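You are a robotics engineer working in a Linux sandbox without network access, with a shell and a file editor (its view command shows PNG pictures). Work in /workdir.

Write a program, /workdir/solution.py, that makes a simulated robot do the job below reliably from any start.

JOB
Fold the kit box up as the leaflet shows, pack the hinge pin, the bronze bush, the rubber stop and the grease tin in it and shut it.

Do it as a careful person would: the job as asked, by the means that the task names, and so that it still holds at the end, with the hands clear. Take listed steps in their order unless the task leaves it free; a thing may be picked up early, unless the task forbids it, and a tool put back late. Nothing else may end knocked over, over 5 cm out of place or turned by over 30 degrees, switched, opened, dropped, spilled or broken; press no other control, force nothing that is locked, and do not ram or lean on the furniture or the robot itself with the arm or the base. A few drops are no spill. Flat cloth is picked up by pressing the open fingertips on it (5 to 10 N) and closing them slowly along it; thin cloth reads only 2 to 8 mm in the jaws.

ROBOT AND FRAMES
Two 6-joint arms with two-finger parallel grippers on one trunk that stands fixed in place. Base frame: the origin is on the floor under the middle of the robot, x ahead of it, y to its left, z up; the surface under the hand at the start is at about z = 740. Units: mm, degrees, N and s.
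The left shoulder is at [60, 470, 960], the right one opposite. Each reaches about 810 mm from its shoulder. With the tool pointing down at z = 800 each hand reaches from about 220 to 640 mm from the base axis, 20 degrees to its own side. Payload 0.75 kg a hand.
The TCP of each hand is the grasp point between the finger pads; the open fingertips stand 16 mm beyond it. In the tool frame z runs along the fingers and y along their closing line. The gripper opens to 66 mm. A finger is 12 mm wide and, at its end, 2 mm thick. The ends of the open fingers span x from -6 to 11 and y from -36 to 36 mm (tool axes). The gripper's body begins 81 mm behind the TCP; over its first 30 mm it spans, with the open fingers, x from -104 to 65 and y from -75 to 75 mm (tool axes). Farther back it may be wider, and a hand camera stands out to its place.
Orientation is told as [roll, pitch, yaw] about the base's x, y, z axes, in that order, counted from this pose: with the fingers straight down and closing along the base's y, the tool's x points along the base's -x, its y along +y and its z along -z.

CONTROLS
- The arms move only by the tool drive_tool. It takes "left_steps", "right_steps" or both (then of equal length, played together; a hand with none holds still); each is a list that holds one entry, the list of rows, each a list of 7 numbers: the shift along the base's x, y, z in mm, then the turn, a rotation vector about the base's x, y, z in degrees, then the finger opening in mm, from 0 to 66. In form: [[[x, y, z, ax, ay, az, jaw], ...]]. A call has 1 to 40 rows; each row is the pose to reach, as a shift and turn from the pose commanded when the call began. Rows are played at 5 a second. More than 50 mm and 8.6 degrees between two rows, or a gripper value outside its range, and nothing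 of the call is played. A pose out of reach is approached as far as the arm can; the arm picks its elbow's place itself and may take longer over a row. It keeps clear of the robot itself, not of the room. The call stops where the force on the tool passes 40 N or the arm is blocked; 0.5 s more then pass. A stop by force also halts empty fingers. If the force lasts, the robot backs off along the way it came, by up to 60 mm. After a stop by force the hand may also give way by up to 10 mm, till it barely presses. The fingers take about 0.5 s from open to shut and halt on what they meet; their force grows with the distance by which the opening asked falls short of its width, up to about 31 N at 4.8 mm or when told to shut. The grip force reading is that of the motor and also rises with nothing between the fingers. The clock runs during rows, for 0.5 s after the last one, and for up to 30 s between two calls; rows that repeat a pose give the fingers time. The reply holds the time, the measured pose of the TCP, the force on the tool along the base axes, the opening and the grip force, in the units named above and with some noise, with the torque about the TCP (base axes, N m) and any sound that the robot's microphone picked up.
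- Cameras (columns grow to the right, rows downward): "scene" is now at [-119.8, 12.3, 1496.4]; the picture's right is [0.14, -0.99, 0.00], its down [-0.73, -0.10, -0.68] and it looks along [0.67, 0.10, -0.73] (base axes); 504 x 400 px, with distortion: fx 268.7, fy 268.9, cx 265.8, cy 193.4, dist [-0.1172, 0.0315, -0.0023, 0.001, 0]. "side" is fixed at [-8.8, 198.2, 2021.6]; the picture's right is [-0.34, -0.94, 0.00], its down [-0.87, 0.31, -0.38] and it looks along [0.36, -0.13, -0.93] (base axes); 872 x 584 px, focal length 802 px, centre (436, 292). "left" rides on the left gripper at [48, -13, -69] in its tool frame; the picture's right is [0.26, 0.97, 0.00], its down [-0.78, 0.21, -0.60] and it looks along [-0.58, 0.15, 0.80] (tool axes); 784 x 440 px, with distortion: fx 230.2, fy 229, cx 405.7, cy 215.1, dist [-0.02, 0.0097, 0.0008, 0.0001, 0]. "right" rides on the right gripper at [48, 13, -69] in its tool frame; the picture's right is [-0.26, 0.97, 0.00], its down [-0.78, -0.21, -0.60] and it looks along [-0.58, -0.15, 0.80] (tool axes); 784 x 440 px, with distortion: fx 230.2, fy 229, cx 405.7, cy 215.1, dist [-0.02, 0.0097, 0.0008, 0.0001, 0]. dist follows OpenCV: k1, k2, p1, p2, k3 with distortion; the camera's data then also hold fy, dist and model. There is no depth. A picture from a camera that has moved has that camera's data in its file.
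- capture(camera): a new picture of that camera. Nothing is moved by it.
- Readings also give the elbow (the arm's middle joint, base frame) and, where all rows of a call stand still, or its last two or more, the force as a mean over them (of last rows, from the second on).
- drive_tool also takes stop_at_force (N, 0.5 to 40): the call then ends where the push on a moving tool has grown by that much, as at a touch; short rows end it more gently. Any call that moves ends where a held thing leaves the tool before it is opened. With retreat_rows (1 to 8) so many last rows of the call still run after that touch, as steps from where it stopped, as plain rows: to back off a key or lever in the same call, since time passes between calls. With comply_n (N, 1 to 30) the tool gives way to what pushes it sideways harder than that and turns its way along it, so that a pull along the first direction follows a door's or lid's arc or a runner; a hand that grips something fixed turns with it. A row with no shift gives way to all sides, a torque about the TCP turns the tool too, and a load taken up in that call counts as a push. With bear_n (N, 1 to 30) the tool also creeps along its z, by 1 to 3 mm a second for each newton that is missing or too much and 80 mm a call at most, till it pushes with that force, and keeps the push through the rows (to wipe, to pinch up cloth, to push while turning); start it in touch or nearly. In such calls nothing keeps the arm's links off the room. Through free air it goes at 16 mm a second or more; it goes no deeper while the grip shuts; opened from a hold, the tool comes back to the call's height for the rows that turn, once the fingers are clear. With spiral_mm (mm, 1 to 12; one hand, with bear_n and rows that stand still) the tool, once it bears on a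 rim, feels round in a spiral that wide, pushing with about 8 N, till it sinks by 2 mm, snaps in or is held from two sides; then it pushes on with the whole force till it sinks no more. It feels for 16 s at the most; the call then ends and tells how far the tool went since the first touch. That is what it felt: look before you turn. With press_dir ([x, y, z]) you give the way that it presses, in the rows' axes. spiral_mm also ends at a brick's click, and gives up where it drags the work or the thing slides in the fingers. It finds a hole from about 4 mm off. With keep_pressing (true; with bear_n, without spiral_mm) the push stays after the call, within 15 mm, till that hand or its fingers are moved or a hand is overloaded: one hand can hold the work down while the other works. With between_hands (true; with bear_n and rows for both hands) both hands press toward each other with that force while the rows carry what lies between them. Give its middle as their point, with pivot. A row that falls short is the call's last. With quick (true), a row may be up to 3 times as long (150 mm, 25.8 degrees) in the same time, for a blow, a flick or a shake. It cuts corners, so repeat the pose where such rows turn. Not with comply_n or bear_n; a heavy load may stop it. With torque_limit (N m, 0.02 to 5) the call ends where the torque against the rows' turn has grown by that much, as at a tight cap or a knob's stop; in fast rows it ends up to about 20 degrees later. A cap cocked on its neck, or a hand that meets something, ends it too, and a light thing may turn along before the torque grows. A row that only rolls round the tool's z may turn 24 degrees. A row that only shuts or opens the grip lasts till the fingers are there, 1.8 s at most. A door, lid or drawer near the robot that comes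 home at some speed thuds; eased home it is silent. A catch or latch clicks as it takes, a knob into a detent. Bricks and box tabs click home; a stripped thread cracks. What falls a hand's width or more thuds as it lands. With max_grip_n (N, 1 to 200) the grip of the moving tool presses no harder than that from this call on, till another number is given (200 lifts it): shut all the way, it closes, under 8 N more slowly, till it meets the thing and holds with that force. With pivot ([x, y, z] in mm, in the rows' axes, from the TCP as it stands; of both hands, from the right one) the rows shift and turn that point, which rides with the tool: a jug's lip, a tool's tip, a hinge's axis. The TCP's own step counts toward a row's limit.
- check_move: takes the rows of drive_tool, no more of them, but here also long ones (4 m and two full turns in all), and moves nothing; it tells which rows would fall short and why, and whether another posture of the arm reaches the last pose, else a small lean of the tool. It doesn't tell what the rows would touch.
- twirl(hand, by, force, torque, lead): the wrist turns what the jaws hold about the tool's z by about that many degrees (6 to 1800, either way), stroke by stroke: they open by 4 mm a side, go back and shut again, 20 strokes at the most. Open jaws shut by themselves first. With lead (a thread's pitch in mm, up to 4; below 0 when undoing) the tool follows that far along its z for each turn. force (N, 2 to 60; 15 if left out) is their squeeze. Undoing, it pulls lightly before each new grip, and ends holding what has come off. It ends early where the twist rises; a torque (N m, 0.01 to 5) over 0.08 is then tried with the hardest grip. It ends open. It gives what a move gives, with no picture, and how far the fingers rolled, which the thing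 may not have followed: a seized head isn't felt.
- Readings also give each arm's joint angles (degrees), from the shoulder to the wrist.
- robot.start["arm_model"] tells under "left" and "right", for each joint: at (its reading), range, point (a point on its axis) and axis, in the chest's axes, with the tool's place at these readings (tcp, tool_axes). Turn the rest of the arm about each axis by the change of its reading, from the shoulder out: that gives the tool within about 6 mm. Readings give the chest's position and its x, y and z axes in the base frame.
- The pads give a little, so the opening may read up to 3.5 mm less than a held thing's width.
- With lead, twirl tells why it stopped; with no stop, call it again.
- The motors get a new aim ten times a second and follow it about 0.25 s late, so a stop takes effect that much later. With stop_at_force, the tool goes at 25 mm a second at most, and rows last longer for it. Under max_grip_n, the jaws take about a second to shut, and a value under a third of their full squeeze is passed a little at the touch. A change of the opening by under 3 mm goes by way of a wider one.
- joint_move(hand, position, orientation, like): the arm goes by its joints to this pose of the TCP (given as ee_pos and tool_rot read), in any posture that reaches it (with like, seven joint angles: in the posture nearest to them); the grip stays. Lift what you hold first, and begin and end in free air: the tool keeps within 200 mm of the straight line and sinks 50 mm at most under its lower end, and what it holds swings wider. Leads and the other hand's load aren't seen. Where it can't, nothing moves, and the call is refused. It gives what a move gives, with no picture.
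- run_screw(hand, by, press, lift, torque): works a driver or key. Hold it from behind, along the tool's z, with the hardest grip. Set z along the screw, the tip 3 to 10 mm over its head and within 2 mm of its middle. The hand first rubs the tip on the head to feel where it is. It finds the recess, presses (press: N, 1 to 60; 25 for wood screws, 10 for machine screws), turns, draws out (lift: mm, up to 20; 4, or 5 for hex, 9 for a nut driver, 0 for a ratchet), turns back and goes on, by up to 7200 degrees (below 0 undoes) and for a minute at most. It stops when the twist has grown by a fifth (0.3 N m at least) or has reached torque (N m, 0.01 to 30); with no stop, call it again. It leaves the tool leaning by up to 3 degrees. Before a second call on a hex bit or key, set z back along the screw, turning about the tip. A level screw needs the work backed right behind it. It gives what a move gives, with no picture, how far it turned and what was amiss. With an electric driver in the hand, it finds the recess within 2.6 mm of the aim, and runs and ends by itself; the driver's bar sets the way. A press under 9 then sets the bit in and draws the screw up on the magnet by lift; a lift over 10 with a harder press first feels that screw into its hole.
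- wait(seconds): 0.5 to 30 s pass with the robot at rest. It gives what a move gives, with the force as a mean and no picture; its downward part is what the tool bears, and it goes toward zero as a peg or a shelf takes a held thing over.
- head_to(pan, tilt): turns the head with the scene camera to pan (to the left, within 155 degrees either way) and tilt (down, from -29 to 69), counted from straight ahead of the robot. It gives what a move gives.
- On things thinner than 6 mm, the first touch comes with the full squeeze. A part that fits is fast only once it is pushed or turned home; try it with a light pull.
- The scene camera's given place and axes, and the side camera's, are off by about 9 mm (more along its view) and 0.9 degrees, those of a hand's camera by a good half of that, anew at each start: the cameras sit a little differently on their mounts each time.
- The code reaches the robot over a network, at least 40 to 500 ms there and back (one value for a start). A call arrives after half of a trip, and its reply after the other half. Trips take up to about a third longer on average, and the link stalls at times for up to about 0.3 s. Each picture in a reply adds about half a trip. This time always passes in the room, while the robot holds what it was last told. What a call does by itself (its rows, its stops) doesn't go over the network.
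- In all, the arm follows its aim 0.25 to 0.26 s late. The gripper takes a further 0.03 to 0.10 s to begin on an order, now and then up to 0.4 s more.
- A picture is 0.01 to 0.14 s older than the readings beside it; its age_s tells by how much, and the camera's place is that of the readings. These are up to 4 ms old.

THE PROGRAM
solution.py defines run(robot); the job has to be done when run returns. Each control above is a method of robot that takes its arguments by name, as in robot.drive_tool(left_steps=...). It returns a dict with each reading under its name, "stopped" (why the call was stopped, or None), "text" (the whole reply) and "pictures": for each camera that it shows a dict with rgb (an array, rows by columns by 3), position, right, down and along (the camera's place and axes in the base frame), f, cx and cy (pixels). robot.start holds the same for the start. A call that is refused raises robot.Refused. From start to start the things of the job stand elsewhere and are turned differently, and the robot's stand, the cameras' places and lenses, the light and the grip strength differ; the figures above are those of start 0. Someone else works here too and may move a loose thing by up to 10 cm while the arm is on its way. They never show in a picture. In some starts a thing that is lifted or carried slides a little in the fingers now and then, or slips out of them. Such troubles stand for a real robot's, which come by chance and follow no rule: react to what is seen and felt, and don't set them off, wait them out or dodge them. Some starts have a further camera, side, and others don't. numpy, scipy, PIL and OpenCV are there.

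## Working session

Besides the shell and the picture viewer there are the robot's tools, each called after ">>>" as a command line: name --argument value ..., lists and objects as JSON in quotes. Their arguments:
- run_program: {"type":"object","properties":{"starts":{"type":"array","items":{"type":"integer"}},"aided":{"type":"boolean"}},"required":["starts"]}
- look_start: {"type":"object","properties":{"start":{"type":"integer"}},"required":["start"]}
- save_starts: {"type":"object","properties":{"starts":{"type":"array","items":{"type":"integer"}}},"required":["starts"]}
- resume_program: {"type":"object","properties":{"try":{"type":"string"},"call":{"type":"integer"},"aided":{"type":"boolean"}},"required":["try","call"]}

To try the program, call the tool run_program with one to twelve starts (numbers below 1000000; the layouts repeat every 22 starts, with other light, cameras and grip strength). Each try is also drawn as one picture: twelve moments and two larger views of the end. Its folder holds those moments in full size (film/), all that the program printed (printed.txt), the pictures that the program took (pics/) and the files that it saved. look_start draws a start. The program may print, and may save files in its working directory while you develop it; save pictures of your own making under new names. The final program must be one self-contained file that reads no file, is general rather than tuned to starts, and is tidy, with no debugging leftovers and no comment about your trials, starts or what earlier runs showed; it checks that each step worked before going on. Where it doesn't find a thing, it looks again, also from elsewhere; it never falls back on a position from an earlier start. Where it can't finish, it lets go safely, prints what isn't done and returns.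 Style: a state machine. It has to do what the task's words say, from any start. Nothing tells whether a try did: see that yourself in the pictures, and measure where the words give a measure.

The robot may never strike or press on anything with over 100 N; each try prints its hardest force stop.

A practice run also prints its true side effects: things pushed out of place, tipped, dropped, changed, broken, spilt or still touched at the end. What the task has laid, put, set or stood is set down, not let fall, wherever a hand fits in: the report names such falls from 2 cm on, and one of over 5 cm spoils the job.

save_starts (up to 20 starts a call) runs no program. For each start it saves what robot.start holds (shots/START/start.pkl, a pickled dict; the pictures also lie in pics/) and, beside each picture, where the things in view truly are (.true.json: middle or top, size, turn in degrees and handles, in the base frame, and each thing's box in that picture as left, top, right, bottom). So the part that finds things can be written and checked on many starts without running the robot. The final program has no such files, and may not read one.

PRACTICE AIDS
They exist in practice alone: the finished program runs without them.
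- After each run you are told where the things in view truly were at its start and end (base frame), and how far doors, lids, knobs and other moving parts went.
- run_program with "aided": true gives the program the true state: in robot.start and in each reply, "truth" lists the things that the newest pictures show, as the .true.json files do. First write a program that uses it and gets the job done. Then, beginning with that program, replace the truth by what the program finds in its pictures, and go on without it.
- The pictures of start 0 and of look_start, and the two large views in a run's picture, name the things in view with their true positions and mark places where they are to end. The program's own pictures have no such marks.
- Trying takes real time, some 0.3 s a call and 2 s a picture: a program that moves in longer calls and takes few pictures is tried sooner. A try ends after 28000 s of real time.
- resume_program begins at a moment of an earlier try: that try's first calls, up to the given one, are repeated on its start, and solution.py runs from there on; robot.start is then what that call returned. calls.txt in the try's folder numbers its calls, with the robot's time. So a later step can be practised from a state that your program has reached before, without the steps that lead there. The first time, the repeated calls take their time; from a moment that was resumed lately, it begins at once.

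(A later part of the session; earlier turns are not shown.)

```bash
cd /workdir && cat src/40_job.py
```

```text
# ---------------------------------------------------------------- the job

def leaning(arm, heading, tilt, spin=0.0):
    """Tool axes leaning `tilt` from upright toward `heading` (0: to the other arm, 90: away from the robot)."""
    s = arm.side
    return turn(UP * s * (heading - 90)) @ turn([0, -tilt, 0]) @ DOWNWARD @ turn(UP * s * spin)


def watching(arm):
    return Pose(vec(390, 225 * arm.side, 940), leaning(arm, 12, 56, 180), 66)


def aside(arm):
    return Pose(vec(310, 490 * arm.side, 980), leaning(arm, 70, 0), 66)


FRONT_RAISED = {"front": 42, "rim": 4, "inner": 29}
RIM_CREASED = {"front": 22, "rim": 52, "inner": 20}
HELD_BY_TABS = {"rim": 81, "inner": 98, "near front ear": 90, "far front ear": 90}
FRONT_LOCKED = {"front": 89.5, "near side": 90, "far side": 90, **HELD_BY_TABS}
FRONT_SPRUNG = {"front": 46, "rim": 56, "inner": 35}
BACK_RAISED = [{"back": back, "lid": 0.1, "flap": 5} for back in (40, 43, 46)]
LID_SHUT = {**dict.fromkeys(CREASES, 90), **FRONT_LOCKED, "back": 87.6, "lid": 94, "flap": 87}
LID_AJAR = {"back": 84, "lid": 80, "flap": 90}
LID_SPRUNG = {"back": 52, "lid": 35, "flap": 55}

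Carry = namedtuple("Carry", "arm pick put width cramped")
Load = namedtuple("Load", "part arm origin")


class Job:
    def __init__(self, robot):
        self.robot, self.body, self.parts = robot, Body(robot), kit_parts()
        self.card = self.leaflet = self.scene_error = self.lid_arm = self.front_arm = None
        self.card_seen = self.seen_shut = False

    @property
    def locked(self):
        return bool(self.card.fixed) and self.card["front"] > 70

    @property
    def loose_parts(self):
        return [part for part in self.parts if not part.packed]

    @property
    def missing_parts(self):
        return [part for part in self.parts if part.middle is None]

    def in_box(self, point):
        return self.locked and (np.abs(self.card.local(point)[:2]) < (88, 72)).all()

    # ------------------------------------------------------------ looking

    def picture(self, camera):
        return self.robot.capture(camera=camera)["pictures"][camera]

    def view(self, arm=None):
        """A new view of that arm's camera, or else of the scene camera."""
        view = hand_view(arm, self.picture(arm.name)) if arm else View(self.picture("scene"))
        if not arm:
            view.nudge(self.scene_error)
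            view.doubt, view.nudged = vec(0.7, 0.7, 0.7, 0.01, 0.01, 0.01), np.zeros(6)
        return view.without([PLINTH, *arm_pieces(self.body.left), *arm_pieces(self.body.right)], 3)

    def tour(self, arm):
        """Pictures of the flat card from widely different postures of an arm."""
        pictures = []
        for ahead, across, height, *lean in ((-60, 170, 150, 35, 0, 0), (50, 170, 120, -10, 20, 0), (0, 200, 80, 0, 30, 0),
                                             (-30, 60, 110, 10, 30, -80), (-120, 100, 110, 60, 15, 0), (10, 90, 130, 40, 20, 70)):
            pose = Pose(self.card.at(0, 64, 0) + vec(ahead, across * arm.side, height), leaning(arm, *lean), 66)
            for _ in range(15):
                if arm.room(pose) < 5:
                    pose = pose.shifted(15 * unit((arm.shoulder - pose.tip) * LEVEL))
            self.swing({arm: pose})
            arm.learn_lag(0.25)
            pictures.append(self.picture(arm.name))
        self.swing({arm: watching(arm)})
        pictures.append(self.picture(arm.name))
        self.swing({arm: aside(arm)})
        return pictures

    def survey(self):
        """Finds the flat card and uses it to measure the errors of the arms and cameras."""
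        arms = self.body.arms
        for arm in arms:
            self.body.go(arm, aside(arm))
        self.robot.head_to(pan=0, tilt=52 if self.card is None else 58)
        shapes = [Card(420, 0, yaw, hand) for hand in (1, -1) for yaw in range(-88, 90, 4)]
        scene = View(self.picture("scene"))
        self.card, self.leaflet = find_card(scene, shapes), find_leaflet(scene)
        pictures = {arm: self.tour(arm) for arm in arms}
        scene = View(self.picture("scene"))
        if np.abs(find_card(scene, shapes).surface() - self.card.surface()).mean() > 6:
            raise Trouble("the card has moved")
        counts = [calibrate(arms, pictures, self.card) for _ in range(2)][-1]
        note(counts, self.card.state[:3], [(a.errors, a.mount_error, a.lag) for a in arms], SPY.tell())  # DEV
        for arm in arms:
            arm.goal = arm.pose.with_jaw(66)
        if min(counts) < 4 or fit_flat(scene, self.card, vec(14, 9, 14, 1, 1, 1), (5, 3, 2, 2)) is None:
            raise Trouble("the card was not seen well enough")
        self.scene_error, self.leaflet = scene.nudged, find_leaflet(scene)
        self.lid_arm, self.front_arm = arms[::self.card.hand]
        frame_error(self)  # DEV

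    def look(self, arms, expected=()):
        """Finds the card's place and folds from the scene camera and these arms' cameras; gives the views.

        `expected` lists the likely changes of the folds."""
        views, card = [self.view()] + [self.view(arm) for arm in arms], self.card
        guesses = [card.folded(angles) for angles in (*expected, {})]
        sightings = [track(views, guess) for guess in guesses]
        if not any(sighting.sure for sighting in sightings):
            for guess in guesses:
                shapes = [guess.moved(guess.state[:3] + UP * by) for by in range(-44, 45, 4)]
                sightings.append(track(views, find_card(views[0], shapes)))
        best = max(sightings, key=lambda sighting: sighting.evidence)
        for part in self.parts:
            if part.packed:
                part.middle = best.card.at(*card.local(part.middle))
        card.state, self.card_seen = best.card.state, best.evidence > 0
        SPY.compare(self, sightings)  # DEV
        return views

    def spot(self, part, views, least, reach=130, trust=0):
        """Notes where the views show a part, near its last place if that is known; tells whether they do.

        `trust` is added to the score of a find right at the last place."""
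        if part.middle is None:
            regions = [(0, (480, 0), (255, 620), part.mistaken), (0, self.card.state[:2], (75, 60), part.mistaken)]
        else:
            regions = [(0, part.middle, (reach, reach))]
        if trust:
            regions.append((trust, part.middle, (9, 9)))
        best = -np.inf
        for view, (bonus, *region) in product([view.without(self.card.walls(), 1) for view in views], regions):
            score, middle, heading = find_part(view, part, *region)
            score += bonus + 0.15 * self.in_box(middle)
            if score > max(best, least):
                part.middle, part.heading = middle, heading
            best = max(best, score)
        SPY.compare_part(self, part, best)  # DEV
        return best > least

    def search(self):
        """Looks for missing parts, again with the arms out of the way, and then from over the box and the table."""
        views = [self.view()]
        self.swing({arm: aside(arm) for arm in self.body.arms})
        views.append(self.view())
        if all([self.spot(part, views, 0.7) for part in self.missing_parts]):
            return
        for arm in self.body.arms:
            views.append(self.view(arm))
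            for ahead, across in ((320, 330), (410, 60), (520, 330)):
                self.swing({arm: arm.eased(Pose(vec(ahead, across * arm.side, 950), leaning(arm, 20, 15), 66))})
                views.append(self.view(arm))
            self.swing({arm: aside(arm)})
        for part in self.missing_parts:
            if not self.spot(part, views, 0.6):
                part.mistaken.clear()

    # ------------------------------------------------------------ getting about

    def other(self, arm):
        return self.body.left if arm is self.body.right else self.body.right

    def arm_for(self, panel):
        return self.lid_arm if PANELS[panel].crease[1] > 0 else self.front_arm

    def own_side(self, arm):
        """The way to the arm's end of the card, in card coordinates."""
        return V if arm is self.lid_arm else -V

    def part_points(self, but=None):
        return np.vstack([UP] + [part.points() for part in self.parts if part.middle is not None and part is not but])

    def swing(self, goals):
        held = self.body.load and self.body.load.part
        obstacles = np.vstack([self.card.surface(), self.part_points(but=held), self.leaflet])
        obstacles = obstacles[obstacles[:, 2] > TABLE + 15]
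        self.body.play({arm: swung(arm, pose, obstacles, held.length / 2 if held else 0) for arm, pose in goals.items()})

    def watch(self, expected):
        """Takes both hands clear and looks at the card from both its ends."""
        if self.scene_error is None:
            return
        self.swing({arm: watching(arm) for arm in self.body.arms})
        for arm in self.body.arms:
            self.body.go(arm, arm.goal)
        views = self.look(self.body.arms, expected)
        for part in self.loose_parts:
            if part.middle is not None:
                self.spot(part, views, 0.7)
        self.seen_shut = self.card["back"] > 70 and self.looks_shut(views)
        if not self.card_seen:
            raise Trouble("the box was not recognised")

    def standoff(self, arm, pose):
        back = self.card.axes @ self.own_side(arm) * 50
        return arm.eased(pose.pushing().shifted(back + UP * max(0, TABLE + 100 - pose.tip[2])))

    def come_near(self, goals):
        """Brings hands over the poses where they are to work and looks at the card from there."""
        self.swing({arm: self.standoff(arm, pose) for arm, pose in goals.items()})
        self.look_closely(goals)

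    def look_closely(self, arms):
        for arm in arms:
            arm.learn_lag(0.3)
        place = self.card.state[:3]
        self.look(arms)
        if np.abs((self.card.state[:3] - place) * vec(1, 1, 3)).max() > 15:
            raise Trouble("the box has moved")

    def descend(self, arm, pose, gap=0):
        """Comes down on a pose from above and stops `gap` over it."""
        pose = pose.pushing().shifted(UP * gap)
        self.body.move(arm, [arm.eased(pose.shifted(UP * max(0, TABLE + 75 - pose.tip[2]))), pose])
        self.body.settle(arm)

    def withdraw(self, *arms):
        tracks = {}
        for arm in arms:
            free = arm.pose.with_jaw(arm.goal.jaw)
            above = arm.eased(free.shifted(UP * max(20, TABLE + 75 - free.tip[2])))
            tracks[arm] = straight(arm.goal, [free, above, self.standoff(arm, above)], 20)
        self.body.play(tracks)

    def let_go(self):
        """Puts back what is carried, eases the grips and draws the hands back along their fingers."""
        body, load = self.body, self.body.load
        if load and load.arm.opening > LEAST_HOLD:
            self.swing({load.arm: load.origin.shifted(12 * UP)})
            self.set_down(load.origin)
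        elif load:
            body.load = load.part.middle = None
        for arm in body.arms:
            pose = arm.pose.with_jaw(min(66, arm.opening + 12))
            body.move(arm, [pose, pose, pose, arm.eased(pose.backed(80).shifted(10 * UP))], step=12, max_grip_n=200)

    def stance(self, arm, panel, along, camera, path, least=0):
        """The stance with the least lean from which the arm reaches all of `path(stance)`."""
        for room, lean in product((6, 0), range(least, 43, 2)):
            stance = Stance(self.card, panel, along, camera, lean)
            if min(arm.room(pose) for pose in path(stance)) > room:
                return stance
        raise Trouble(f"the {panel} is out of reach")

    # ------------------------------------------------------------ holding and shifting the card

    def holding(self, arm, u, v, tilt=35):
        side = self.own_side(arm)[1]
        return arm.eased(pressing(self.card, u, v, 90 * side, tilt, 90 * side))

    def holding_inside(self, arm):
        """A steep pose that presses on the box's floor, or else on the broadest part that lies there."""
        part = max(self.parts, key=lambda part: (part.packed, part.width))
        if part.packed:
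            return self.holding(arm, *self.card.local(part.middle)[:2], 22).shifted(2 * PART_MIDDLE * UP)
        return self.holding(arm, 0, 10, 22)

    def steadying(self, arm, u, v, path, angles=()):
        """A pose that presses on the card near (u, v), clear of its raised panels and of the other hand's path."""
        side, card = self.own_side(arm)[1], self.card.folded(angles)
        worker = cKDTree(np.vstack([points for pose in path for points in hand_points(pose)]))
        best = (-np.inf, None)
        for du, dv, heading, tilt in product((-20, 0, 20), (-25, 0, 25), (70, 90, 110), (20, 28, 35, 42)):
            pose = pressing(card, u + du, v + dv, heading * side, tilt, 90 * side)
            points = np.vstack(hand_points(pose))
            raised = gaps_to_card(points[points[:, 2] > TABLE + 20], card).values()
            clear = min(worker.query(points, distance_upper_bound=40)[0].min() - 10, *raised, 3 * arm.room(pose), 14)
            score = clear - np.hypot(du, dv) / 10 - abs(heading - 90) / 30 - tilt / 30
            best = max(best, (score, pose), key=lambda entry: entry[0])
        return best[1]

    def hold(self, arm, pose, force=18, against=(0, 0, 0)):
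        self.descend(arm, pose, 6)
        self.body.move(arm, [pose.pushing(-3 * UP), pose.pushing(-force * UP + against)], step=4, rest=0)

    @property
    def workplace(self):
        return vec(412, -54 * self.card.hand, -1.5 * self.card.hand)

    def in_place(self):
        return np.abs((self.card.state[:3] - self.workplace) * vec(1.2, 1, 4)).max() < 24

    def drag(self):
        """Slides the card to the workplace with a fingertip of each hand; the one with the longer way presses harder."""
        arms, card, goal = self.body.arms, self.card, self.card.moved(self.workplace)

        def touch(arm, v):
            return arm.eased(Pose(card.at(0, v, 4), leaning(arm, 0, 25, -90), 0))

        spots = {arm: max(choices, key=lambda v: min(12, arm.room(touch(arm, v)), gap_to_plinth(touch(arm, v))))
                 for arm, choices in ((self.lid_arm, (245, 205, 165)), (self.front_arm, (-10, -55, -100)))}
        self.come_near({arm: touch(arm, spots[arm]) for arm in arms})
        ways = {arm: np.linalg.norm(goal.at(0, v, 0) - card.at(0, v, 0)) for arm, v in spots.items()}
        forces = {arm: 4 + 6 * way / max(ways.values()) for arm, way in ways.items()}
        for arm in arms:
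            self.hold(arm, touch(arm, spots[arm]), forces[arm])
        tracks = {arm: [arm.goal] for arm in arms}
        for card.state[:3] in np.linspace(card.state[:3], self.workplace, int(max(ways.values()) / 7) + 3)[1:]:
            for arm, track in tracks.items():
                pose = touch(arm, spots[arm])
                track.append(pose.pushing(forces[arm] * (0.3 * unit(pose.tip - track[-1].tip) - UP)))
< truncated lines 307-423 >
... 35, 66)])
        self.look([arm], [RIM_CREASED])
        self.say("free", arm, stance)  # DEV

    def roll_front(self, stance):
        arm, body, path = self.front_arm, self.body, roll_path(stance)
        out = np.interp(self.card["front"], (30, 45), (70, 46))
        body.move(arm, [stance.pose(out + 8, 90, 10, 66, 1), stance.pose(out, 10, 10, 66, 1), stance.pose(out - 15, 6, 35, 66, 1)])
        body.settle(arm)
        body.heard = ""
        body.follow(arm, path[:4])
        body.follow(arm, path[4:], only=UP)
        self.say("rolled", arm, stance)  # DEV
        path = lock_path(stance)
        for pose in path + path[2:] * 2:
            if body.heard.count("click") < 2:
                body.follow(arm, [pose])
                body.wait(1)
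        if "click" in body.heard:
            self.card.state, self.card.fixed = self.card.folded(FRONT_LOCKED).state, tuple(HELD_BY_TABS)
        self.say("locked", arm, stance)  # DEV
        body.move(arm, [stance.pose(0, 20, 10, 66), stance.pose(15, 75, 20, 66)], rest=2)

    def lock_front(self):
        self.card.fixed = ()
        stance, card = self.hold_for_front(), self.card
        for _ in range(3):
            if card["rim"] + card["inner"] < 55:
                (self.crease_rim if card["front"] > 25 else self.raise_front)(stance)
        if card["rim"] + card["inner"] < 55:
            raise Trouble("the rim is not creased")
        self.roll_front(stance)
        self.withdraw(self.front_arm)
        self.withdraw(self.lid_arm)

    def grip_flap(self):
        """One hand holds the box down and the other takes the lid by its flap."""
        arm, helper = self.lid_arm, self.front_arm
        stance = Stance(self.card, "back", 0, -U, 22)
        approach = partial(flap_approach, stance, *(self.card[crease] for crease in ("back", "lid", "flap")))
        self.come_near({arm: approach()[0], helper: self.holding_inside(helper)})
        self.hold(helper, self.holding_inside(helper), 14)
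        self.descend(arm, approach()[0])
        self.body.move(arm, approach()[1:], step=6, rest=3)
        self.say(f"gripped {stance.lean}", arm, stance)  # DEV
        return stance

    def leave_lid(self, way):
        """The open fingers draw back along themselves by `way`, and the other hand lets go of the box."""
        arm = self.lid_arm
        self.body.move(arm, [arm.eased(arm.goal.backed(way))])
        self.swing({arm: watching(arm)})
        self.withdraw(self.front_arm)

    def raise_back(self):
        arm, stance = self.lid_arm, self.grip_flap()
        self.body.move(arm, [arm.eased(pose) for pose in hoist_path(stance, self.card["back"])], step=12)
        self.body.wait(10)
        self.say("top", arm, stance)  # DEV
        self.body.move(arm, [arm.eased(pose) for pose in lowering_path(stance)], step=12, rest=2)
        self.leave_lid(40)

    def fold_wing(self, wing, path, dwell):
        """One hand holds the box down and the other goes along `path` at a wing of the raised lid."""
        arm, helper = self.lid_arm, self.front_arm
        first, _, _ = path(self.card, wing)
        self.swing({arm: arm.eased(first.backed(95)), helper: self.standoff(helper, self.holding_inside(helper))})
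        self.look_closely([arm, helper])
        first, there, back = path(self.card, wing)
        self.hold(helper, self.holding_inside(helper))
        self.body.move(arm, [arm.eased(first.backed(85)), first], step=12)
        self.body.settle(arm)
        note("open", vet(arm, there), arm.miss(), f"est {self.card[wing]:.0f} {self.card['back']:.0f} {self.card['lid']:.0f}", SPY.tell(self.card.hand, True))  # DEV
        self.body.move(arm, there[:1], rest=5)
        note(f"shut j{arm.opening:.0f}", arm.miss(), SPY.tell(self.card.hand, True))  # DEV
        self.body.move(arm, there, step=6)
        self.body.wait(dwell)
        note(f"wing j{arm.opening:.0f}", arm.miss(), SPY.tell(self.card.hand, True))  # DEV
        self.body.move(arm, back, step=6, rest=2)
        self.leave_lid(85)

    def fold_flap(self):
        arm, stance = self.lid_arm, self.grip_flap()
        self.body.move(arm, [arm.eased(pose) for pose in flap_path(stance)], step=6)
        self.say("flap", arm, stance)  # DEV
        self.body.move(arm, [flap_grip(stance, 45, 0, 55), flap_grip(stance, 45, 0, 55, jaw=50)], rest=2)
        self.leave_lid(40)

    # ------------------------------------------------------------ carrying parts

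    def clearance(self, arm, pose, things):
        """The room, in mm, that a hand coming down on a pose leaves to the card, other things and the arm's limits."""
        room = min(arm.room(pose), arm.room(pose.shifted(30 * UP)))
        if room < 5:
            return room - 50
        fingers, palm = hand_points(pose)
        spread = hand_points(pose.with_jaw(66))[0][::7]
        palm = np.vstack([palm + UP * height for height in (0, 30, 60, 90)] + [spread + UP * height for height in (75, 105, 135, 165)])
        return min(*gaps_to_card(fingers[fingers[:, 2] > TABLE + 18], self.card).values(), things.query(fingers)[0].min() - 2,
                   min(gaps_to_card(palm, self.card).values()) - 12, things.query(palm, distance_upper_bound=30)[0].min() - 12,
                   gap_to_plinth(pose) - 15, palm[:, 2].min() - TABLE - 15, 2 * room - 4, 12) + min(room, 40) / 40

    def plan_carry(self, part, target, headings):
        """The best way to carry a part, or None. `pick` and `put` are the hand's (heading, lean, roll) at its two ends."""
        things = cKDTree(np.vstack([self.part_points(but=part), self.leaflet]))
        leans, rolls = (0, 10, -10, 20, -20, 30, -30, 38, -38, 46), (0, 13, -13, 26, -26) if part.width < 20 else (0,)
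        arms = sorted(self.body.arms, key=lambda arm: np.linalg.norm(arm.shoulder - part.middle))
        best, plan = -8, None
        for arm, lean, roll in product(arms, leans, rolls):
            cost = abs(lean) / 8 + abs(roll) / 3
            if 12 - cost > best:
                pick = max((self.clearance(arm, grasping(part.middle, heading, lean, roll, self.gape(part, width)), things)
                            - (width - part.width) / 3, heading, width) for heading, width in part.holds())
                put = max((self.clearance(arm, grasping(target, heading, lean, roll, pick[2] + 10), things), heading)
                          for heading in headings)
                if min(pick[0], put[0]) - cost > best:
                    best = min(pick[0], put[0]) - cost
                    plan = Carry(arm, (pick[1], lean, roll), (put[1], lean, roll), width=pick[2], cramped=pick[0] < 0)
        return plan

    def gape(self, part, width):
        return min(66, width + (14 if self.in_box(part.middle) else 28))

    def pick_up(self, part, plan):
        """Looks at a part from close by and takes it. `plan` gives the way to carry it from where it lies."""
        body, carry = self.body, plan()
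        if not carry:
            part.lose()
            raise Trouble(f"the {part.name} is out of reach")
        arm, seen = carry.arm, part.middle
        self.swing({arm: arm.eased(grasping(part.middle + 70 * UP, *carry.pick, 66))})
        if not self.spot(part, [self.view(arm)], 0.6, trust=0.2):
            part.lose()
        carry = part.middle is not None and np.linalg.norm(part.middle - seen) < 20 and plan()
        if not carry or carry.arm is not arm:
            raise Trouble(f"the {part.name} is not where it was")
        wide, grip = (grasping(part.middle, *carry.pick, jaw) for jaw in (self.gape(part, carry.width), carry.width))
        self.swing({arm: arm.eased(wide.shifted(55 * UP))})
        body.move(arm, [wide], step=10)
        body.settle(arm)
        body.move(arm, [wide.pushing(-2 * UP), grip.pushing(-3 * UP).with_jaw(0)], rest=3)
        note("grasp", arm.name, vec(*carry.pick), vec(*carry.put), carry.width, arm.opening)  # DEV
        note("  . tips", arm.pose.tip[2] - TABLE, arm.force)  # DEV
        if arm.opening < LEAST_HOLD:
            part.lose()
            raise Trouble(f"the fingers missed the {part.name}")
        body.load = Load(part, arm, grip.with_jaw(0))
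        body.move(arm, [arm.eased(body.load.origin.shifted(20 * UP))], step=8, rest=0)
        return carry

    def set_down(self, pose):
        """Lowers what is carried till it stands, opens the fingers a little and lifts them away."""
        body, (part, arm, _) = self.body, self.body.load
        body.settle(arm)
        body.move(arm, [pose.pushing(-2 * UP)], step=4)
        if arm.opening < LEAST_HOLD:
            raise Trouble(f"the {part.name} has left the fingers")
        body.load = None
        body.move(arm, [pose.with_jaw(min(66, arm.opening + 12))], rest=2)
        body.move(arm, [arm.eased(arm.goal.shifted(UP * height)) for height in (30, 75)], step=12, rest=0)
        body.move(arm, [arm.goal.with_jaw(66)], rest=2)

    def carry(self, part, target, headings):
        """Picks a part up, sets it down with its middle at `target` and looks whether it lies there."""
        arm, pick, put, width, _ = self.pick_up(part, partial(self.plan_carry, part, target, headings))
        down = grasping(target, *put, width).with_jaw(0)
        self.swing({arm: down.shifted(12 * UP)})
        self.set_down(down)
        part.middle, part.heading = target, part.heading + put[0] - pick[0]
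        if not self.spot(part, [self.view(arm)], 0.35, reach=25):
            part.middle = None
            raise Trouble(f"the {part.name} is not where it was set down")

    def workplace_gap(self, points):
        """How far points lie from where the card is to be slid and folded."""
        here = self.card.state[:3]
        taken = [self.card.moved(here + part * (self.workplace - here)).surface() for part in np.linspace(0.15, 1, 6)]
        taken.append(block((-20, 20), (-215, 340), (0, 0)) @ self.card.moved(self.workplace).axes.T + self.workplace)
        return cKDTree(np.vstack(taken)[:, :2]).query(points[:, :2])[0]

    def in_the_way(self):
        return [part for part in self.loose_parts if self.workplace_gap(part.points()).min() < 12]

    def set_aside(self, part):
        spots = block((370, 540), (300, 450), (TABLE + PART_MIDDLE,) * 2, spacing=15) * vec(1, np.sign(part.middle[1]), 1)
        things = np.vstack([self.part_points(but=part), self.leaflet])
        free = np.minimum(self.workplace_gap(spots), cdist(spots, things).min(1)) - part.length / 2
        spot = spots[np.argmax(np.minimum(free, 40) - np.linalg.norm(spots - part.middle, axis=1) / 20)]
        self.carry(part, spot, range(0, 360, 20))

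    def make_room(self):
        self.set_aside(self.in_the_way()[0])

    def beside_box(self, part):
        return not self.in_box(part.middle) and cdist(part.points()[:, :2], self.card.surface()[:, :2]).min() < 100

    def fetch_out(self, part):
        """Slides the box away from a part that lies too close to it, and sets the part down farther out."""
        u, v, _ = self.card.local(part.middle)
        self.slide(self.workplace + self.card.axes @ vec(-45 * np.sign(u), 70 if v < -76 else -90, 0))
        self.watch(())
        self.set_aside(part)

    def pack(self, part):
        target = self.card.at(part.spot[0], part.spot[1] * self.card.hand, 3 + PART_MIDDLE)
        headings = self.card.state[2] + np.arange(0, 360, 180 if part.length > 60 else 20)
        plan = self.plan_carry(part, target, headings)
        if self.beside_box(part) and (not plan or plan.cramped):
            self.fetch_out(part)
        else:
            self.carry(part, target, headings)
            part.packed = self.in_box(part.middle)

    # ------------------------------------------------------------ shutting

    def flap_is_inside(self):
        _, v, height = self.card.local(self.card.point("flap", 0, 308.5))
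        return v > -76 and height < 47

    def looks_shut(self, views):
        """Whether the views bear out the shut box, and better than one whose lid stands a little open."""
        shut, *ajar = (track(views, self.card.folded({**LID_SHUT, **gap}).stiffened()) for gap in ({}, {"lid": 90}, LID_AJAR))
        note("shut?", [(round(s.evidence), int(s.sure)) for s in (shut, *ajar)])  # DEV
        return shut.sure and all(shut.evidence > sighting.evidence for sighting in ajar)

    def lower_lid(self, back, front):
        """One hand stops the box from sliding; the other stands the back wall up and folds the lid most of the way."""
        arm, helper = self.lid_arm, self.front_arm
        self.come_near({helper: front.pose(12, 38, 55, 0)})
        self.descend(helper, front.pose(12, 38, 55, 0))
        self.body.move(helper, [front.pose(2, 38, 55, 0)], step=4)
        self.swing({arm: back.pose(200, 170, 70, 66, -1)})
        self.body.go(arm, back.pose(190, 120, 70, 66, -1))
        self.body.move(arm, [back.pose(120, 76, 70, 66, -1)])
        self.body.settle(arm)
        SPY.stance = back  # DEV
        self.body.follow(arm, [lid_push(back, wall, lid, push=(-force, 0)) for wall, lid, force in (
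            (47, 5, 0), (58, 8, 1), (70, 12, 1.5), (81, 16, 2), (90, 25, 3), (90, 38, 3), (90, 50, 3), (90, 60, 3), (90, 68, 3))], most=5)
        self.look([helper], [{"back": 90, "lid": 65}])
        self.say("lowered", arm, back)  # DEV

    def tuck_flap(self, back, front):
        arm, helper = self.lid_arm, self.front_arm
        SPY.stance = front  # DEV
        self.body.move(helper, [front.pose(32, 58, 55, 0), front.pose(32, 105, 55, 0), flap_push(front, 68, 25)])
        self.body.settle(helper)
        self.body.follow(helper, [flap_push(front, 68, flap) for flap in (55, 75, 95, 110, 110)], most=9)
        self.say("bent", helper, front)  # DEV
        self.body.play({helper: [flap_push(front, lid, 178 - lid).pushing(helper.goal.push) for lid in (70, 72, 74, 76, 78, 78)],
                        arm: [lid_push(back, 90, lid).pushing(arm.goal.push) for lid in (70, 72, 74, 76, 78, 81)]})
        self.say("tucked", helper, front)  # DEV
        self.body.move(helper, [front.pose(10, 62, 55, 0), front.pose(10, 100, 45, 0), front.pose(-25, 95, 35, 0)], step=8)
        self.body.move(arm, [lid_push(back, 90, 84, push=(-3, -1))], step=4)

    def shut(self):
        arm, helper = self.lid_arm, self.front_arm
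        back, front = (Stance(self.card, panel, 0, -U, 0) for panel in ("back", "front"))
        ajar = self.flap_is_inside()
        if ajar:
            self.come_near({helper: front.pose(-25, 70, 35, 0)})
            self.descend(helper, front.pose(-25, 95, 35, 0))
        else:
            self.lower_lid(back, front)
            self.tuck_flap(back, front)
        self.body.follow(helper, [front.pose(-25, height, 35, 0) for height in (70, 60, 54, 52.5)], only=UP)
        self.body.wait(15)
        self.say("pressed", helper, front)  # DEV
        if not ajar:
            self.body.move(arm, [back.pose(15, 50, 20, 66, 1), back.pose(50, 90, 20, 66, 1)], step=6)
            self.withdraw(arm)
        self.withdraw(helper)
```

```bash
cd /workdir && cat src/50_states.py && cat exp/full.py && cat final.sh build.sh
```

```text
# ---------------------------------------------------------------- the state machine

State = namedtuple("State", "goal reached act tries needs expected", defaults=((), ()))

PINCHES = {"far side": (-60, -V, 15), "near side": (-15, -V, 15), "inner": (0, -U, 8), "flap": (0, -U, 17)}
EARS = {"near back ear": ((10, 10), 163, 4, 90), "far back ear": ((-10, 10), 163, 4, 90),
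        "near front ear": ((0, 10), 155, 0.5, 78), "far front ear": ((0, 10), 155, 0.5, 78)}


def work_states(job):
    """The states in their order. `needs` are states that must still hold, `expected` the folds that acting may leave."""
    found = State("parts found", lambda: all(part.middle is not None for part in job.parts), job.search, 3)
    placed = State("box within reach", job.in_place, job.bring_to_place, 6)
    ready = (found, State("room made for folding", lambda: not job.in_the_way(), job.make_room, 10), placed)

    def loosened(panel, slack=0):
        *how, least = PINCHES[panel]
        return State(f"{panel} loosened", lambda: job.card.slope(panel) > least - slack, partial(job.loosen, panel, *how), 7,
                     ready, [{panel: least + 4}])

    def side_up(end, spot):
        side = f"{end} side"
        return State(f"{side} up", lambda: job.card[side] > 70, partial(job.fold_side, side, spot), 4,
                     (*ready, loosened(side, 4)), [{side: 82, f"{end} front ear": -30, f"{end} back ear": -30}])

    def ear_in(ear):
        *how, least = EARS[ear]
        return State(f"{ear} in", lambda: job.card[ear] > least, partial(job.fold_ear, ear, *how), 4, ready, [{ear: least + 8}])

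    back_up = State("back wall up", lambda: job.card["back"] > 25, job.raise_back, 4, (*ready, loosened("flap", 4)), BACK_RAISED)

    def wing_in(wing):
        turned = State(f"{wing} turned up", lambda: job.card[wing] > 62, partial(job.fold_wing, wing, wing_turn_path, 10), 4,
                       (), [{wing: 76}])
        return State(f"{wing} in", lambda: job.card[wing] > 89, partial(job.fold_wing, wing, wing_squeeze_path, 1), 4,
                     (found, placed, back_up, turned), [{wing: 95}])

    def flap_in(least):
        return State("flap in", lambda: job.card["flap"] > least, job.fold_flap, 4, (found, placed, back_up), [{"flap": 52}])

    def packed(part):
        return State(f"{part.name} packed", lambda: part.packed, partial(job.pack, part), 10, (found, placed))

    return [State("card found", lambda: job.card_seen, job.survey, 3),
            *map(loosened, PINCHES),
            side_up("near", (45, 35)), side_up("far", (-40, 35)),
            *map(ear_in, EARS),
            State("front wall locked", lambda: job.locked, job.lock_front, 4, (*ready, loosened("inner", 4)), [FRONT_SPRUNG, RIM_CREASED]),
            back_up, wing_in("near wing"), wing_in("far wing"), flap_in(38),
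            *map(packed, job.parts),
            State("lid shut", lambda: job.seen_shut, job.shut, 4, (placed, back_up, flap_in(28)), [LID_SHUT, LID_AJAR, LID_SPRUNG])]


class Machine:
    """Goes round check, act and look until the last state's goal is seen; trouble leads by way of letting go."""

    def __init__(self, robot):
        self.job, self.refused = Job(robot), robot.Refused
        self.states, self.tries, self.mishaps = work_states(self.job), Counter(), 0
        self.state = self.states[0]

    def check(self):
        while self.states and self.states[0].reached():
            self.states.pop(0)
        if not self.states:
            return None
        for self.state in (*self.states[0].needs, self.states[0]):
            if not self.state.reached():
                break
            del self.tries[self.state.goal]
        self.tries[self.state.goal] += 1
        return self.act if self.tries[self.state.goal] <= self.state.tries else self.give_up

    def act(self):
        self.state.act()
        return self.look

    def look(self):
        self.job.watch(self.state.expected)
        self.mishaps = 0
        return self.check

    def let_go(self):
        self.job.let_go()
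        return self.look

    def give_up(self):
        print("Not done:", ", ".join(state.goal for state in self.states))

    def run(self):
        phase = self.check
        while phase:
            try:
                phase = phase()
            except (Trouble, self.refused) as trouble:
                print(f"{self.state.goal}: {trouble}")
                note("TROUBLE", str(trouble)[:90])  # DEV
                self.mishaps += 1
                phase = self.let_go if self.mishaps < 5 else self.give_up


def run(robot):
    Machine(robot).run()
UNTIL = None; MOST = 2
#!/bin/bash
# clean build
cd /workdir; cat src/*.py | grep -v '# DEV$' > solution.py; python3 -m py_compile solution.py; grep -nE "note\(|SPY|\.say|brief|DEV" solution.py; wc solution.py
#!/bin/bash
# ./build.sh exp/eN.py [runs/NNN_startS mark] : practice build (optionally to resume at a mark);  lib.py is for offline use
cd /workdir
(cat src/*.py exp/dev.py; echo "OFFLINE=True") > lib.py
[ -n "$1" ] && cat src/*.py exp/dev.py $1 > solution.py
[ -n "$2" ] && python3 - "$2" "$3" <<'P'
import sys,pickle,base64
n,s=pickle.load(open(sys.argv[1]+'/marks.pkl','rb'))[sys.argv[2]]
open('solution.py','a').write(f"\nRESUME={base64.b64encode(pickle.dumps((sys.argv[2],n,s)))!r}\n"); print('resume at call',n)
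P
python3 -m py_compile solution.py
```

```bash
cd /workdir && cat src/10_arm.py && cat exp/w3.py && cat nt.sh
```

```text
# ---------------------------------------------------------------- arms

TIP = vec(4.1, 0, 16)
UPPER_ARM, FOREARM, HAND_LENGTH = np.hypot(59.55, 300), 300.0, 199.7
LINKS = np.array([[0, 0, 0], [59.55, 0, 300], [200, 0, 0], [100, 0, 0], [105, 0, 0], [94.7, 0, 0]])
FLANGE = np.array([[0, 0, 1], [0, 1, 0], [-1, 0, 0.0]])
DOWNWARD = np.diag([-1.0, 1, -1])
JOINT_RANGE = np.array([[-175, -104, 2, -175, -105, -175], [175, 70, 178, 175, 126, 175.0]])
FRICTION = vec(0.2, 0.62, 0.42, 0.11, 0.1, 0.3)
SAG = vec(0, 0.135, 0.16, 0.4, 0.3, 0)
STIFFNESS = vec(45, 260, 230, 55, 40, 15) * 1000 * RAD


class Pose:
    """Place of the point midway between the fingertips, the tool's axes, the jaw opening and the force to exert."""

    def __init__(self, tip, axes, jaw, push=(0, 0, 0)):
        self.tip, self.axes, self.jaw, self.push = np.asarray(tip, float), axes, float(jaw), np.asarray(push, float)

    @property
    def tcp(self):
        return self.tip - self.axes @ TIP

    def shifted(self, by):
        return Pose(self.tip + by, self.axes, self.jaw, self.push)

    def backed(self, way):
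        return self.shifted(-way * self.axes[:, 2])

    def with_jaw(self, jaw):
        return Pose(self.tip, self.axes, jaw, self.push)

    def pushing(self, push=(0, 0, 0)):
        return Pose(self.tip, self.axes, self.jaw, push)

    def toward(self, other, part):
        swing = rotvec(other.axes @ self.axes.T)
        return Pose(self.tip + part * (other.tip - self.tip), turn(swing * part) @ self.axes,
                    self.jaw + part * (other.jaw - self.jaw), self.push + part * (other.push - self.push))


def tool_axes(along, camera_side):
    """Tool axes with the fingers pointing `along` and the hand camera toward `camera_side`."""
    z = unit(along)
    y = unit(np.cross(z, camera_side))
    return np.stack([np.cross(y, z), y, z], 1)


class Arm:
    """Kinematics of one arm, and what is known of the errors of its readings."""

    def __init__(self, name, reply):
        self.name, self.side = name, 1 if name == "left" else -1
        self.shoulder = vec(60, 470 * self.side, 960)
        self.errors = np.zeros(18)
        self.mount_error = np.zeros(6)
        self.sliding = np.zeros(6)
        self.lag = np.zeros(6)
        self.read(reply)
        self.aim = self.joints.copy()
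        self.command = self.goal = pose = self.pose
        picture = reply["pictures"][name]
        self.mount = (pose.axes.T @ (picture["position"] - pose.tcp),
                      pose.axes.T @ np.stack([picture[k] for k in ("right", "down", "along")], 1))

    def read(self, reply):
        axes = Rotation.from_euler("xyz", reply[self.name + "_tool_rot"], degrees=True).as_matrix() * vec(-1, 1, -1)
        self.joints = self.solve(Pose(reply[self.name + "_ee_pos"] + axes @ TIP, axes, 0))
        self.opening = reply[self.name + "_opening"]
        self.force = np.array(reply.get(self.name + "_mean force", reply[self.name + "_ft_force"]))  # DEV

    def chain(self, q):
        """Points on and directions of the joint axes, then the TCP and the tool's axes."""
        s = self.side
        local = np.array([[0, 0, -s], [0, 1, 0], [0, 1, 0], [-s, 0, 0], [0, 1, 0], [-s, 0, 0.0]])
        frame, at, points, axes = np.eye(3), self.shoulder, [], []
        for axis, angle, link in zip(local, q - vec(0, 0, 90, 0, 0, 0), LINKS):
            points.append(at)
            axes.append(frame @ axis)
            frame = frame @ turn(axis * angle)
            at = at + frame @ link
        return np.array(points), np.array(axes), at, frame @ FLANGE

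    def pose_at(self, q, jaw):
        tcp, axes = self.chain(q)[2:]
        return Pose(tcp + axes @ TIP, axes, jaw)

    def solve(self, pose):
        """Joint angles for a pose; one beyond reach gives the stretched arm."""
        wrist = pose.tcp - HAND_LENGTH * pose.axes[:, 2] - self.shoulder
        span = np.linalg.norm(wrist)
        heading = np.arctan2(wrist[1], wrist[0]) / RAD
        at_shoulder = np.arccos(min(1, (UPPER_ARM ** 2 + span ** 2 - FOREARM ** 2) / (2 * UPPER_ARM * span)))
        at_elbow = np.arccos(max(-1, (UPPER_ARM ** 2 + FOREARM ** 2 - span ** 2) / (2 * UPPER_ARM * FOREARM)))
        crook = np.arctan2(300, 59.55)
        lift = (crook - np.arcsin(wrist[2] / span) - at_shoulder) / RAD
        bend = 270 - (crook + at_elbow) / RAD
        m = (turn(UP * heading) @ turn([0, lift + bend - 90, 0])).T @ pose.axes @ FLANGE.T
        return vec(-self.side * heading, lift, bend, -self.side * np.arctan2(m[1, 0], -m[2, 0]) / RAD,
                   np.arccos(np.clip(m[0, 0], -1, 1)) / RAD, -self.side * np.arctan2(m[0, 1], m[0, 2]) / RAD)

    def room(self, pose):
        """Degrees to spare at the tightest joint, counting a stretched elbow and a straight wrist."""
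        q = self.solve(pose)
        return min((q - JOINT_RANGE[0]).min(), (JOINT_RANGE[1] - q).min(), (q[2] - 18) / 2, q[4] - 8)

    def eased(self, pose):
        """The pose, leaned toward the shoulder as far as is needed to reach it."""
        lean = turn(2 * unit(np.cross(UP, self.shoulder - pose.tip)))
        for _ in range(20):
            if self.solve(pose)[2] > 26:
                break
            pose = Pose(pose.tip, lean @ pose.axes, pose.jaw, pose.push)
        return pose

    def weight(self, q):
        """Torques of the arm's own weight about its joints."""
        points, axes, tcp, tool = self.chain(q)
        hand = points[4] + 0.45 * (tcp - points[4]) - 15 * tool[:, 0]
        torque = np.zeros(6)
        for joints, mass, centre in ((2, 0.8, points[1:3].mean(0)), (4, 0.75, points[[2, 4]].mean(0)), (6, 1.0, hand)):
            moment = np.cross(centre - points[:joints], -0.00981 * mass * UP)
            torque[:joints] += (axes[:joints] * moment).sum(1)
        return torque

    def error_basis(self, q):
        """Joint errors per unit of offset, of play and of bending under the arm's own weight."""
        torque = self.weight(q)
        return np.hstack([np.eye(6), np.diag(np.tanh(torque / 0.08)), np.diag(torque)])

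    def true_joints(self, q):
        return q + self.error_basis(q) @ self.errors

    @property
    def pose(self):
        """Where the hand truly is."""
        return self.pose_at(self.true_joints(self.joints), self.opening)

    def levers(self, pose):
        """Joint torques per unit of force at the fingertips."""
        points, axes = self.chain(self.solve(pose))[:2]
        return np.cross(axes, pose.tip - points)

    def command_for(self, pose):
        """The pose to ask for next, so that the hand truly comes to `pose`."""
        q = self.solve(pose)
        q = q - self.error_basis(q - self.errors[:6]) @ self.errors + self.levers(pose) @ pose.push / STIFFNESS
        self.sliding = np.clip(self.sliding + (q + self.lag - self.aim) / 0.2, -1, 1)
        self.aim, self.goal = q + self.lag, pose
        return self.pose_at(self.aim + FRICTION * self.sliding - SAG * self.weight(q), pose.jaw)

    def halted(self):
        """After a stop the hand is told to stay where it is."""
        self.aim, self.sliding = self.joints + self.lag, np.zeros(6)
        self.command = self.pose_at(self.joints - SAG * self.weight(self.joints), self.goal.jaw)
        self.goal = self.pose.with_jaw(self.goal.jaw)

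    def miss(self):
        """The way from where the fingertips are to where they were sent."""
        return self.goal.tip - self.pose.tip

    def force_for(self, way):
        """The force that bends the arm by that way."""
        levers = self.levers(self.goal)
        return np.linalg.solve(levers.T @ (levers * RAD / STIFFNESS[:, None]), way)

    def learn_lag(self, gain):
        """In free air: takes note of how far the joints fell short."""
        self.lag = np.clip(self.lag + gain * np.clip(self.aim - self.lag - self.joints, -1, 1), -1, 1)


class Body:
    """Moves the two arms along lists of true poses."""

    def __init__(self, robot):
        self.robot = robot
        self.left, self.right = Arm("left", robot.start), Arm("right", robot.start)
        self.arms = (self.left, self.right)
        self.heard, self.load = "", None

    def take(self, reply):
        for arm in self.arms:
            arm.read(reply)
        self.heard += reply["text"]
        SPY.calls.append({a.name: dict(n=SPY.n, t=reply["t"], q=a.joints, aim=a.aim, cmd=a.solve(a.command), s=a.sliding, F=a.force, T=reply[a.name + '_ft_torque'], P=(a.command.tip, a.command.axes), lag=a.lag.copy(), jaw=a.opening) for a in self.arms})  # DEV

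    def play(self, tracks, **options):
        """Plays one pose a row for each arm in `tracks`."""
        rows, origin = {arm: [] for arm in tracks}, []
        for i in range(max(map(len, tracks.values()))):
            last = {arm: rows[arm][-1] if rows[arm] else arm.command for arm in tracks}
            ahead = {arm: arm.command_for(track[min(i, len(track) - 1)]) for arm, track in tracks.items()}
            parts = max(steps_between(last[arm], ahead[arm], 45, 8.4) for arm in tracks)
            origin += [i] * parts
            for arm in tracks:
                rows[arm] += [last[arm].toward(ahead[arm], k / parts) for k in range(1, parts + 1)]
        for first in range(0, len(origin), 40):
            steps = {}
            for arm in tracks:
                chunk, base = rows[arm][first:first + 40], arm.command
                steps[arm.name + "_steps"] = [[np.r_[p.tcp - base.tcp, rotvec(p.axes @ base.axes.T),
                                                     np.clip(p.jaw, 0, 66)].round(3).tolist() for p in chunk]]
                arm.command = chunk[-1]
            reply = self.robot.drive_tool(**steps, **options)
            self.take(reply)
            if reply["stopped"] or "out of reach" in reply["text"]:
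                for arm in tracks:
                    arm.halted()
                row = re.search(r"stopped in row (\d+).*left the tool", reply["text"])
                if not row or self.load:
                    raise Trouble(reply["stopped"] or "a pose was out of reach")
                done = origin[first + int(row[1]) - 1]
                return self.play({arm: track[done:] or track[-1:] for arm, track in tracks.items()}, **options)

    def move(self, arm, poses, step=20, rest=1, **options):
        """Goes through the poses in straight lines, `step` mm a row."""
        self.play({arm: straight(arm.goal, poses, step) + [poses[-1]] * rest}, **options)

    def go(self, arm, pose):
        """Goes through free air by the joints, after which the commanded pose is known exactly."""
        command = arm.command_for(pose)
        angles = Rotation.from_matrix(command.axes @ DOWNWARD).as_euler("xyz", degrees=True)
        self.take(self.robot.joint_move(hand=arm.name, position=command.tcp.tolist(), orientation=angles.tolist()))
        arm.command = command

    def wait(self, seconds):
        self.take(self.robot.wait(seconds=seconds))

    def settle(self, arm):
        """In free air: makes up for what the hand fell short of its goal."""
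        last = np.inf
        SPY.settled = []  # DEV
        for _ in range(4):
            off, short = np.linalg.norm(arm.miss()), 0.7 * arm.miss()
            SPY.settled.append(round(off, 1))  # DEV
            if off < 2:
                break
            if off > max(8, 0.8 * last):
                note("SETTLE", np.array(SPY.settled))  # DEV
                raise Trouble(f"the {arm.name} hand is blocked")
            last, arm.command = off, arm.command.shifted(-short)
            arm.aim = arm.aim - arm.solve(arm.goal) + arm.solve(arm.goal.shifted(-short))
            self.play({arm: [arm.goal]})
        if max(SPY.settled) > 5: note("SETTLE", SPY.n, np.array(SPY.settled))  # DEV

    def follow(self, arm, poses, step=6, most=10, only=1):
        """Goes through the poses against what resists, pushing harder as the hand falls behind."""
        extra = np.zeros(3)
        for pose in poses:
            self.move(arm, [pose.pushing(pose.push + extra)], step, rest=0)
            SPY.trace(arm)  # DEV
            extra = extra + 0.7 * arm.force_for(arm.miss() * only) * only
            extra *= most / max(most, np.linalg.norm(extra))


def steps_between(a, b, step, swing=7.5):
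    return max(1, int(np.ceil(np.linalg.norm(b.tip - a.tip) / step)),
               int(np.ceil(np.linalg.norm(rotvec(b.axes @ a.axes.T)) / swing)))


def straight(start, poses, step):
    track = []
    for a, b in zip([start] + poses, poses):
        count = steps_between(a, b, step)
        track += [a.toward(b, k / count) for k in range(1, count + 1)]
    return track
import sys; sys.path.insert(0,'/workdir')
from lib import *
from w1 import fake,mk
import lib
arm=fake('left')
for wing in('near wing','far wing'):
    for place,back in (((412,-54,-1.5),42),((432,-54,-7),36),((392,-30,4),45),((432,-78,4),36),((392,-78,-7),45),((392,-30,-7),34)):
        c=mk(*place,1,back).folded({wing:76}); a,b,d=lib.wing_roll_path(c,wing)
        print(wing,place,back,[round(arm.room(p)) for p in [a.backed(85),a,*b,*d,d[-1].backed(85)]],round(min(gap_to_plinth(p) for p in b)))
    c=mk(412,-54,-1.5,1).folded({wing:76,'flap':0}); a,b,d=lib.wing_roll_path(c,wing); M,s=c.frames()['lid']
    for fold,p in zip(np.linspace(76,160,12),b):
        span=np.linalg.norm(41*ray(fold)+3*ray(fold-90)-vec(-25,-5))
        out=[]
        for f in np.split(hand_points(p.with_jaw(span))[0],2):
            l=(f-s)@M; on=PANELS['lid'].covers(l)|PANELS['flap'].covers(l); l=l[on]
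            if not len(l): continue
            k=np.argmax(l[:,2]) if l[:,2].mean()<0 else np.argmin(l[:,2]); out.append(l[k])
        print(round(fold),round(span),*out)
#!/bin/bash
# ./nt.sh [-v] [pattern of run dirs]: notes of the last run
cd /workdir; skip='^  \. '; [ "$1" = -v ] && { skip='^xxxx'; shift; }
n=${1:-$(ls runs | tail -1 | cut -c1-3)}; for d in runs/${n}*; do echo "#### $d"; grep -vE "$skip|^(cal|left \[|right \[|\[[0-9], [0-9]\])" $d/notes.txt | sed -E "s/ +/ /g; s/\[ /[/g; s/\. / /g; s/\.\]/]/g; s/ #[0-9]+ box/ /; s/-0\b/0/g"; done
```

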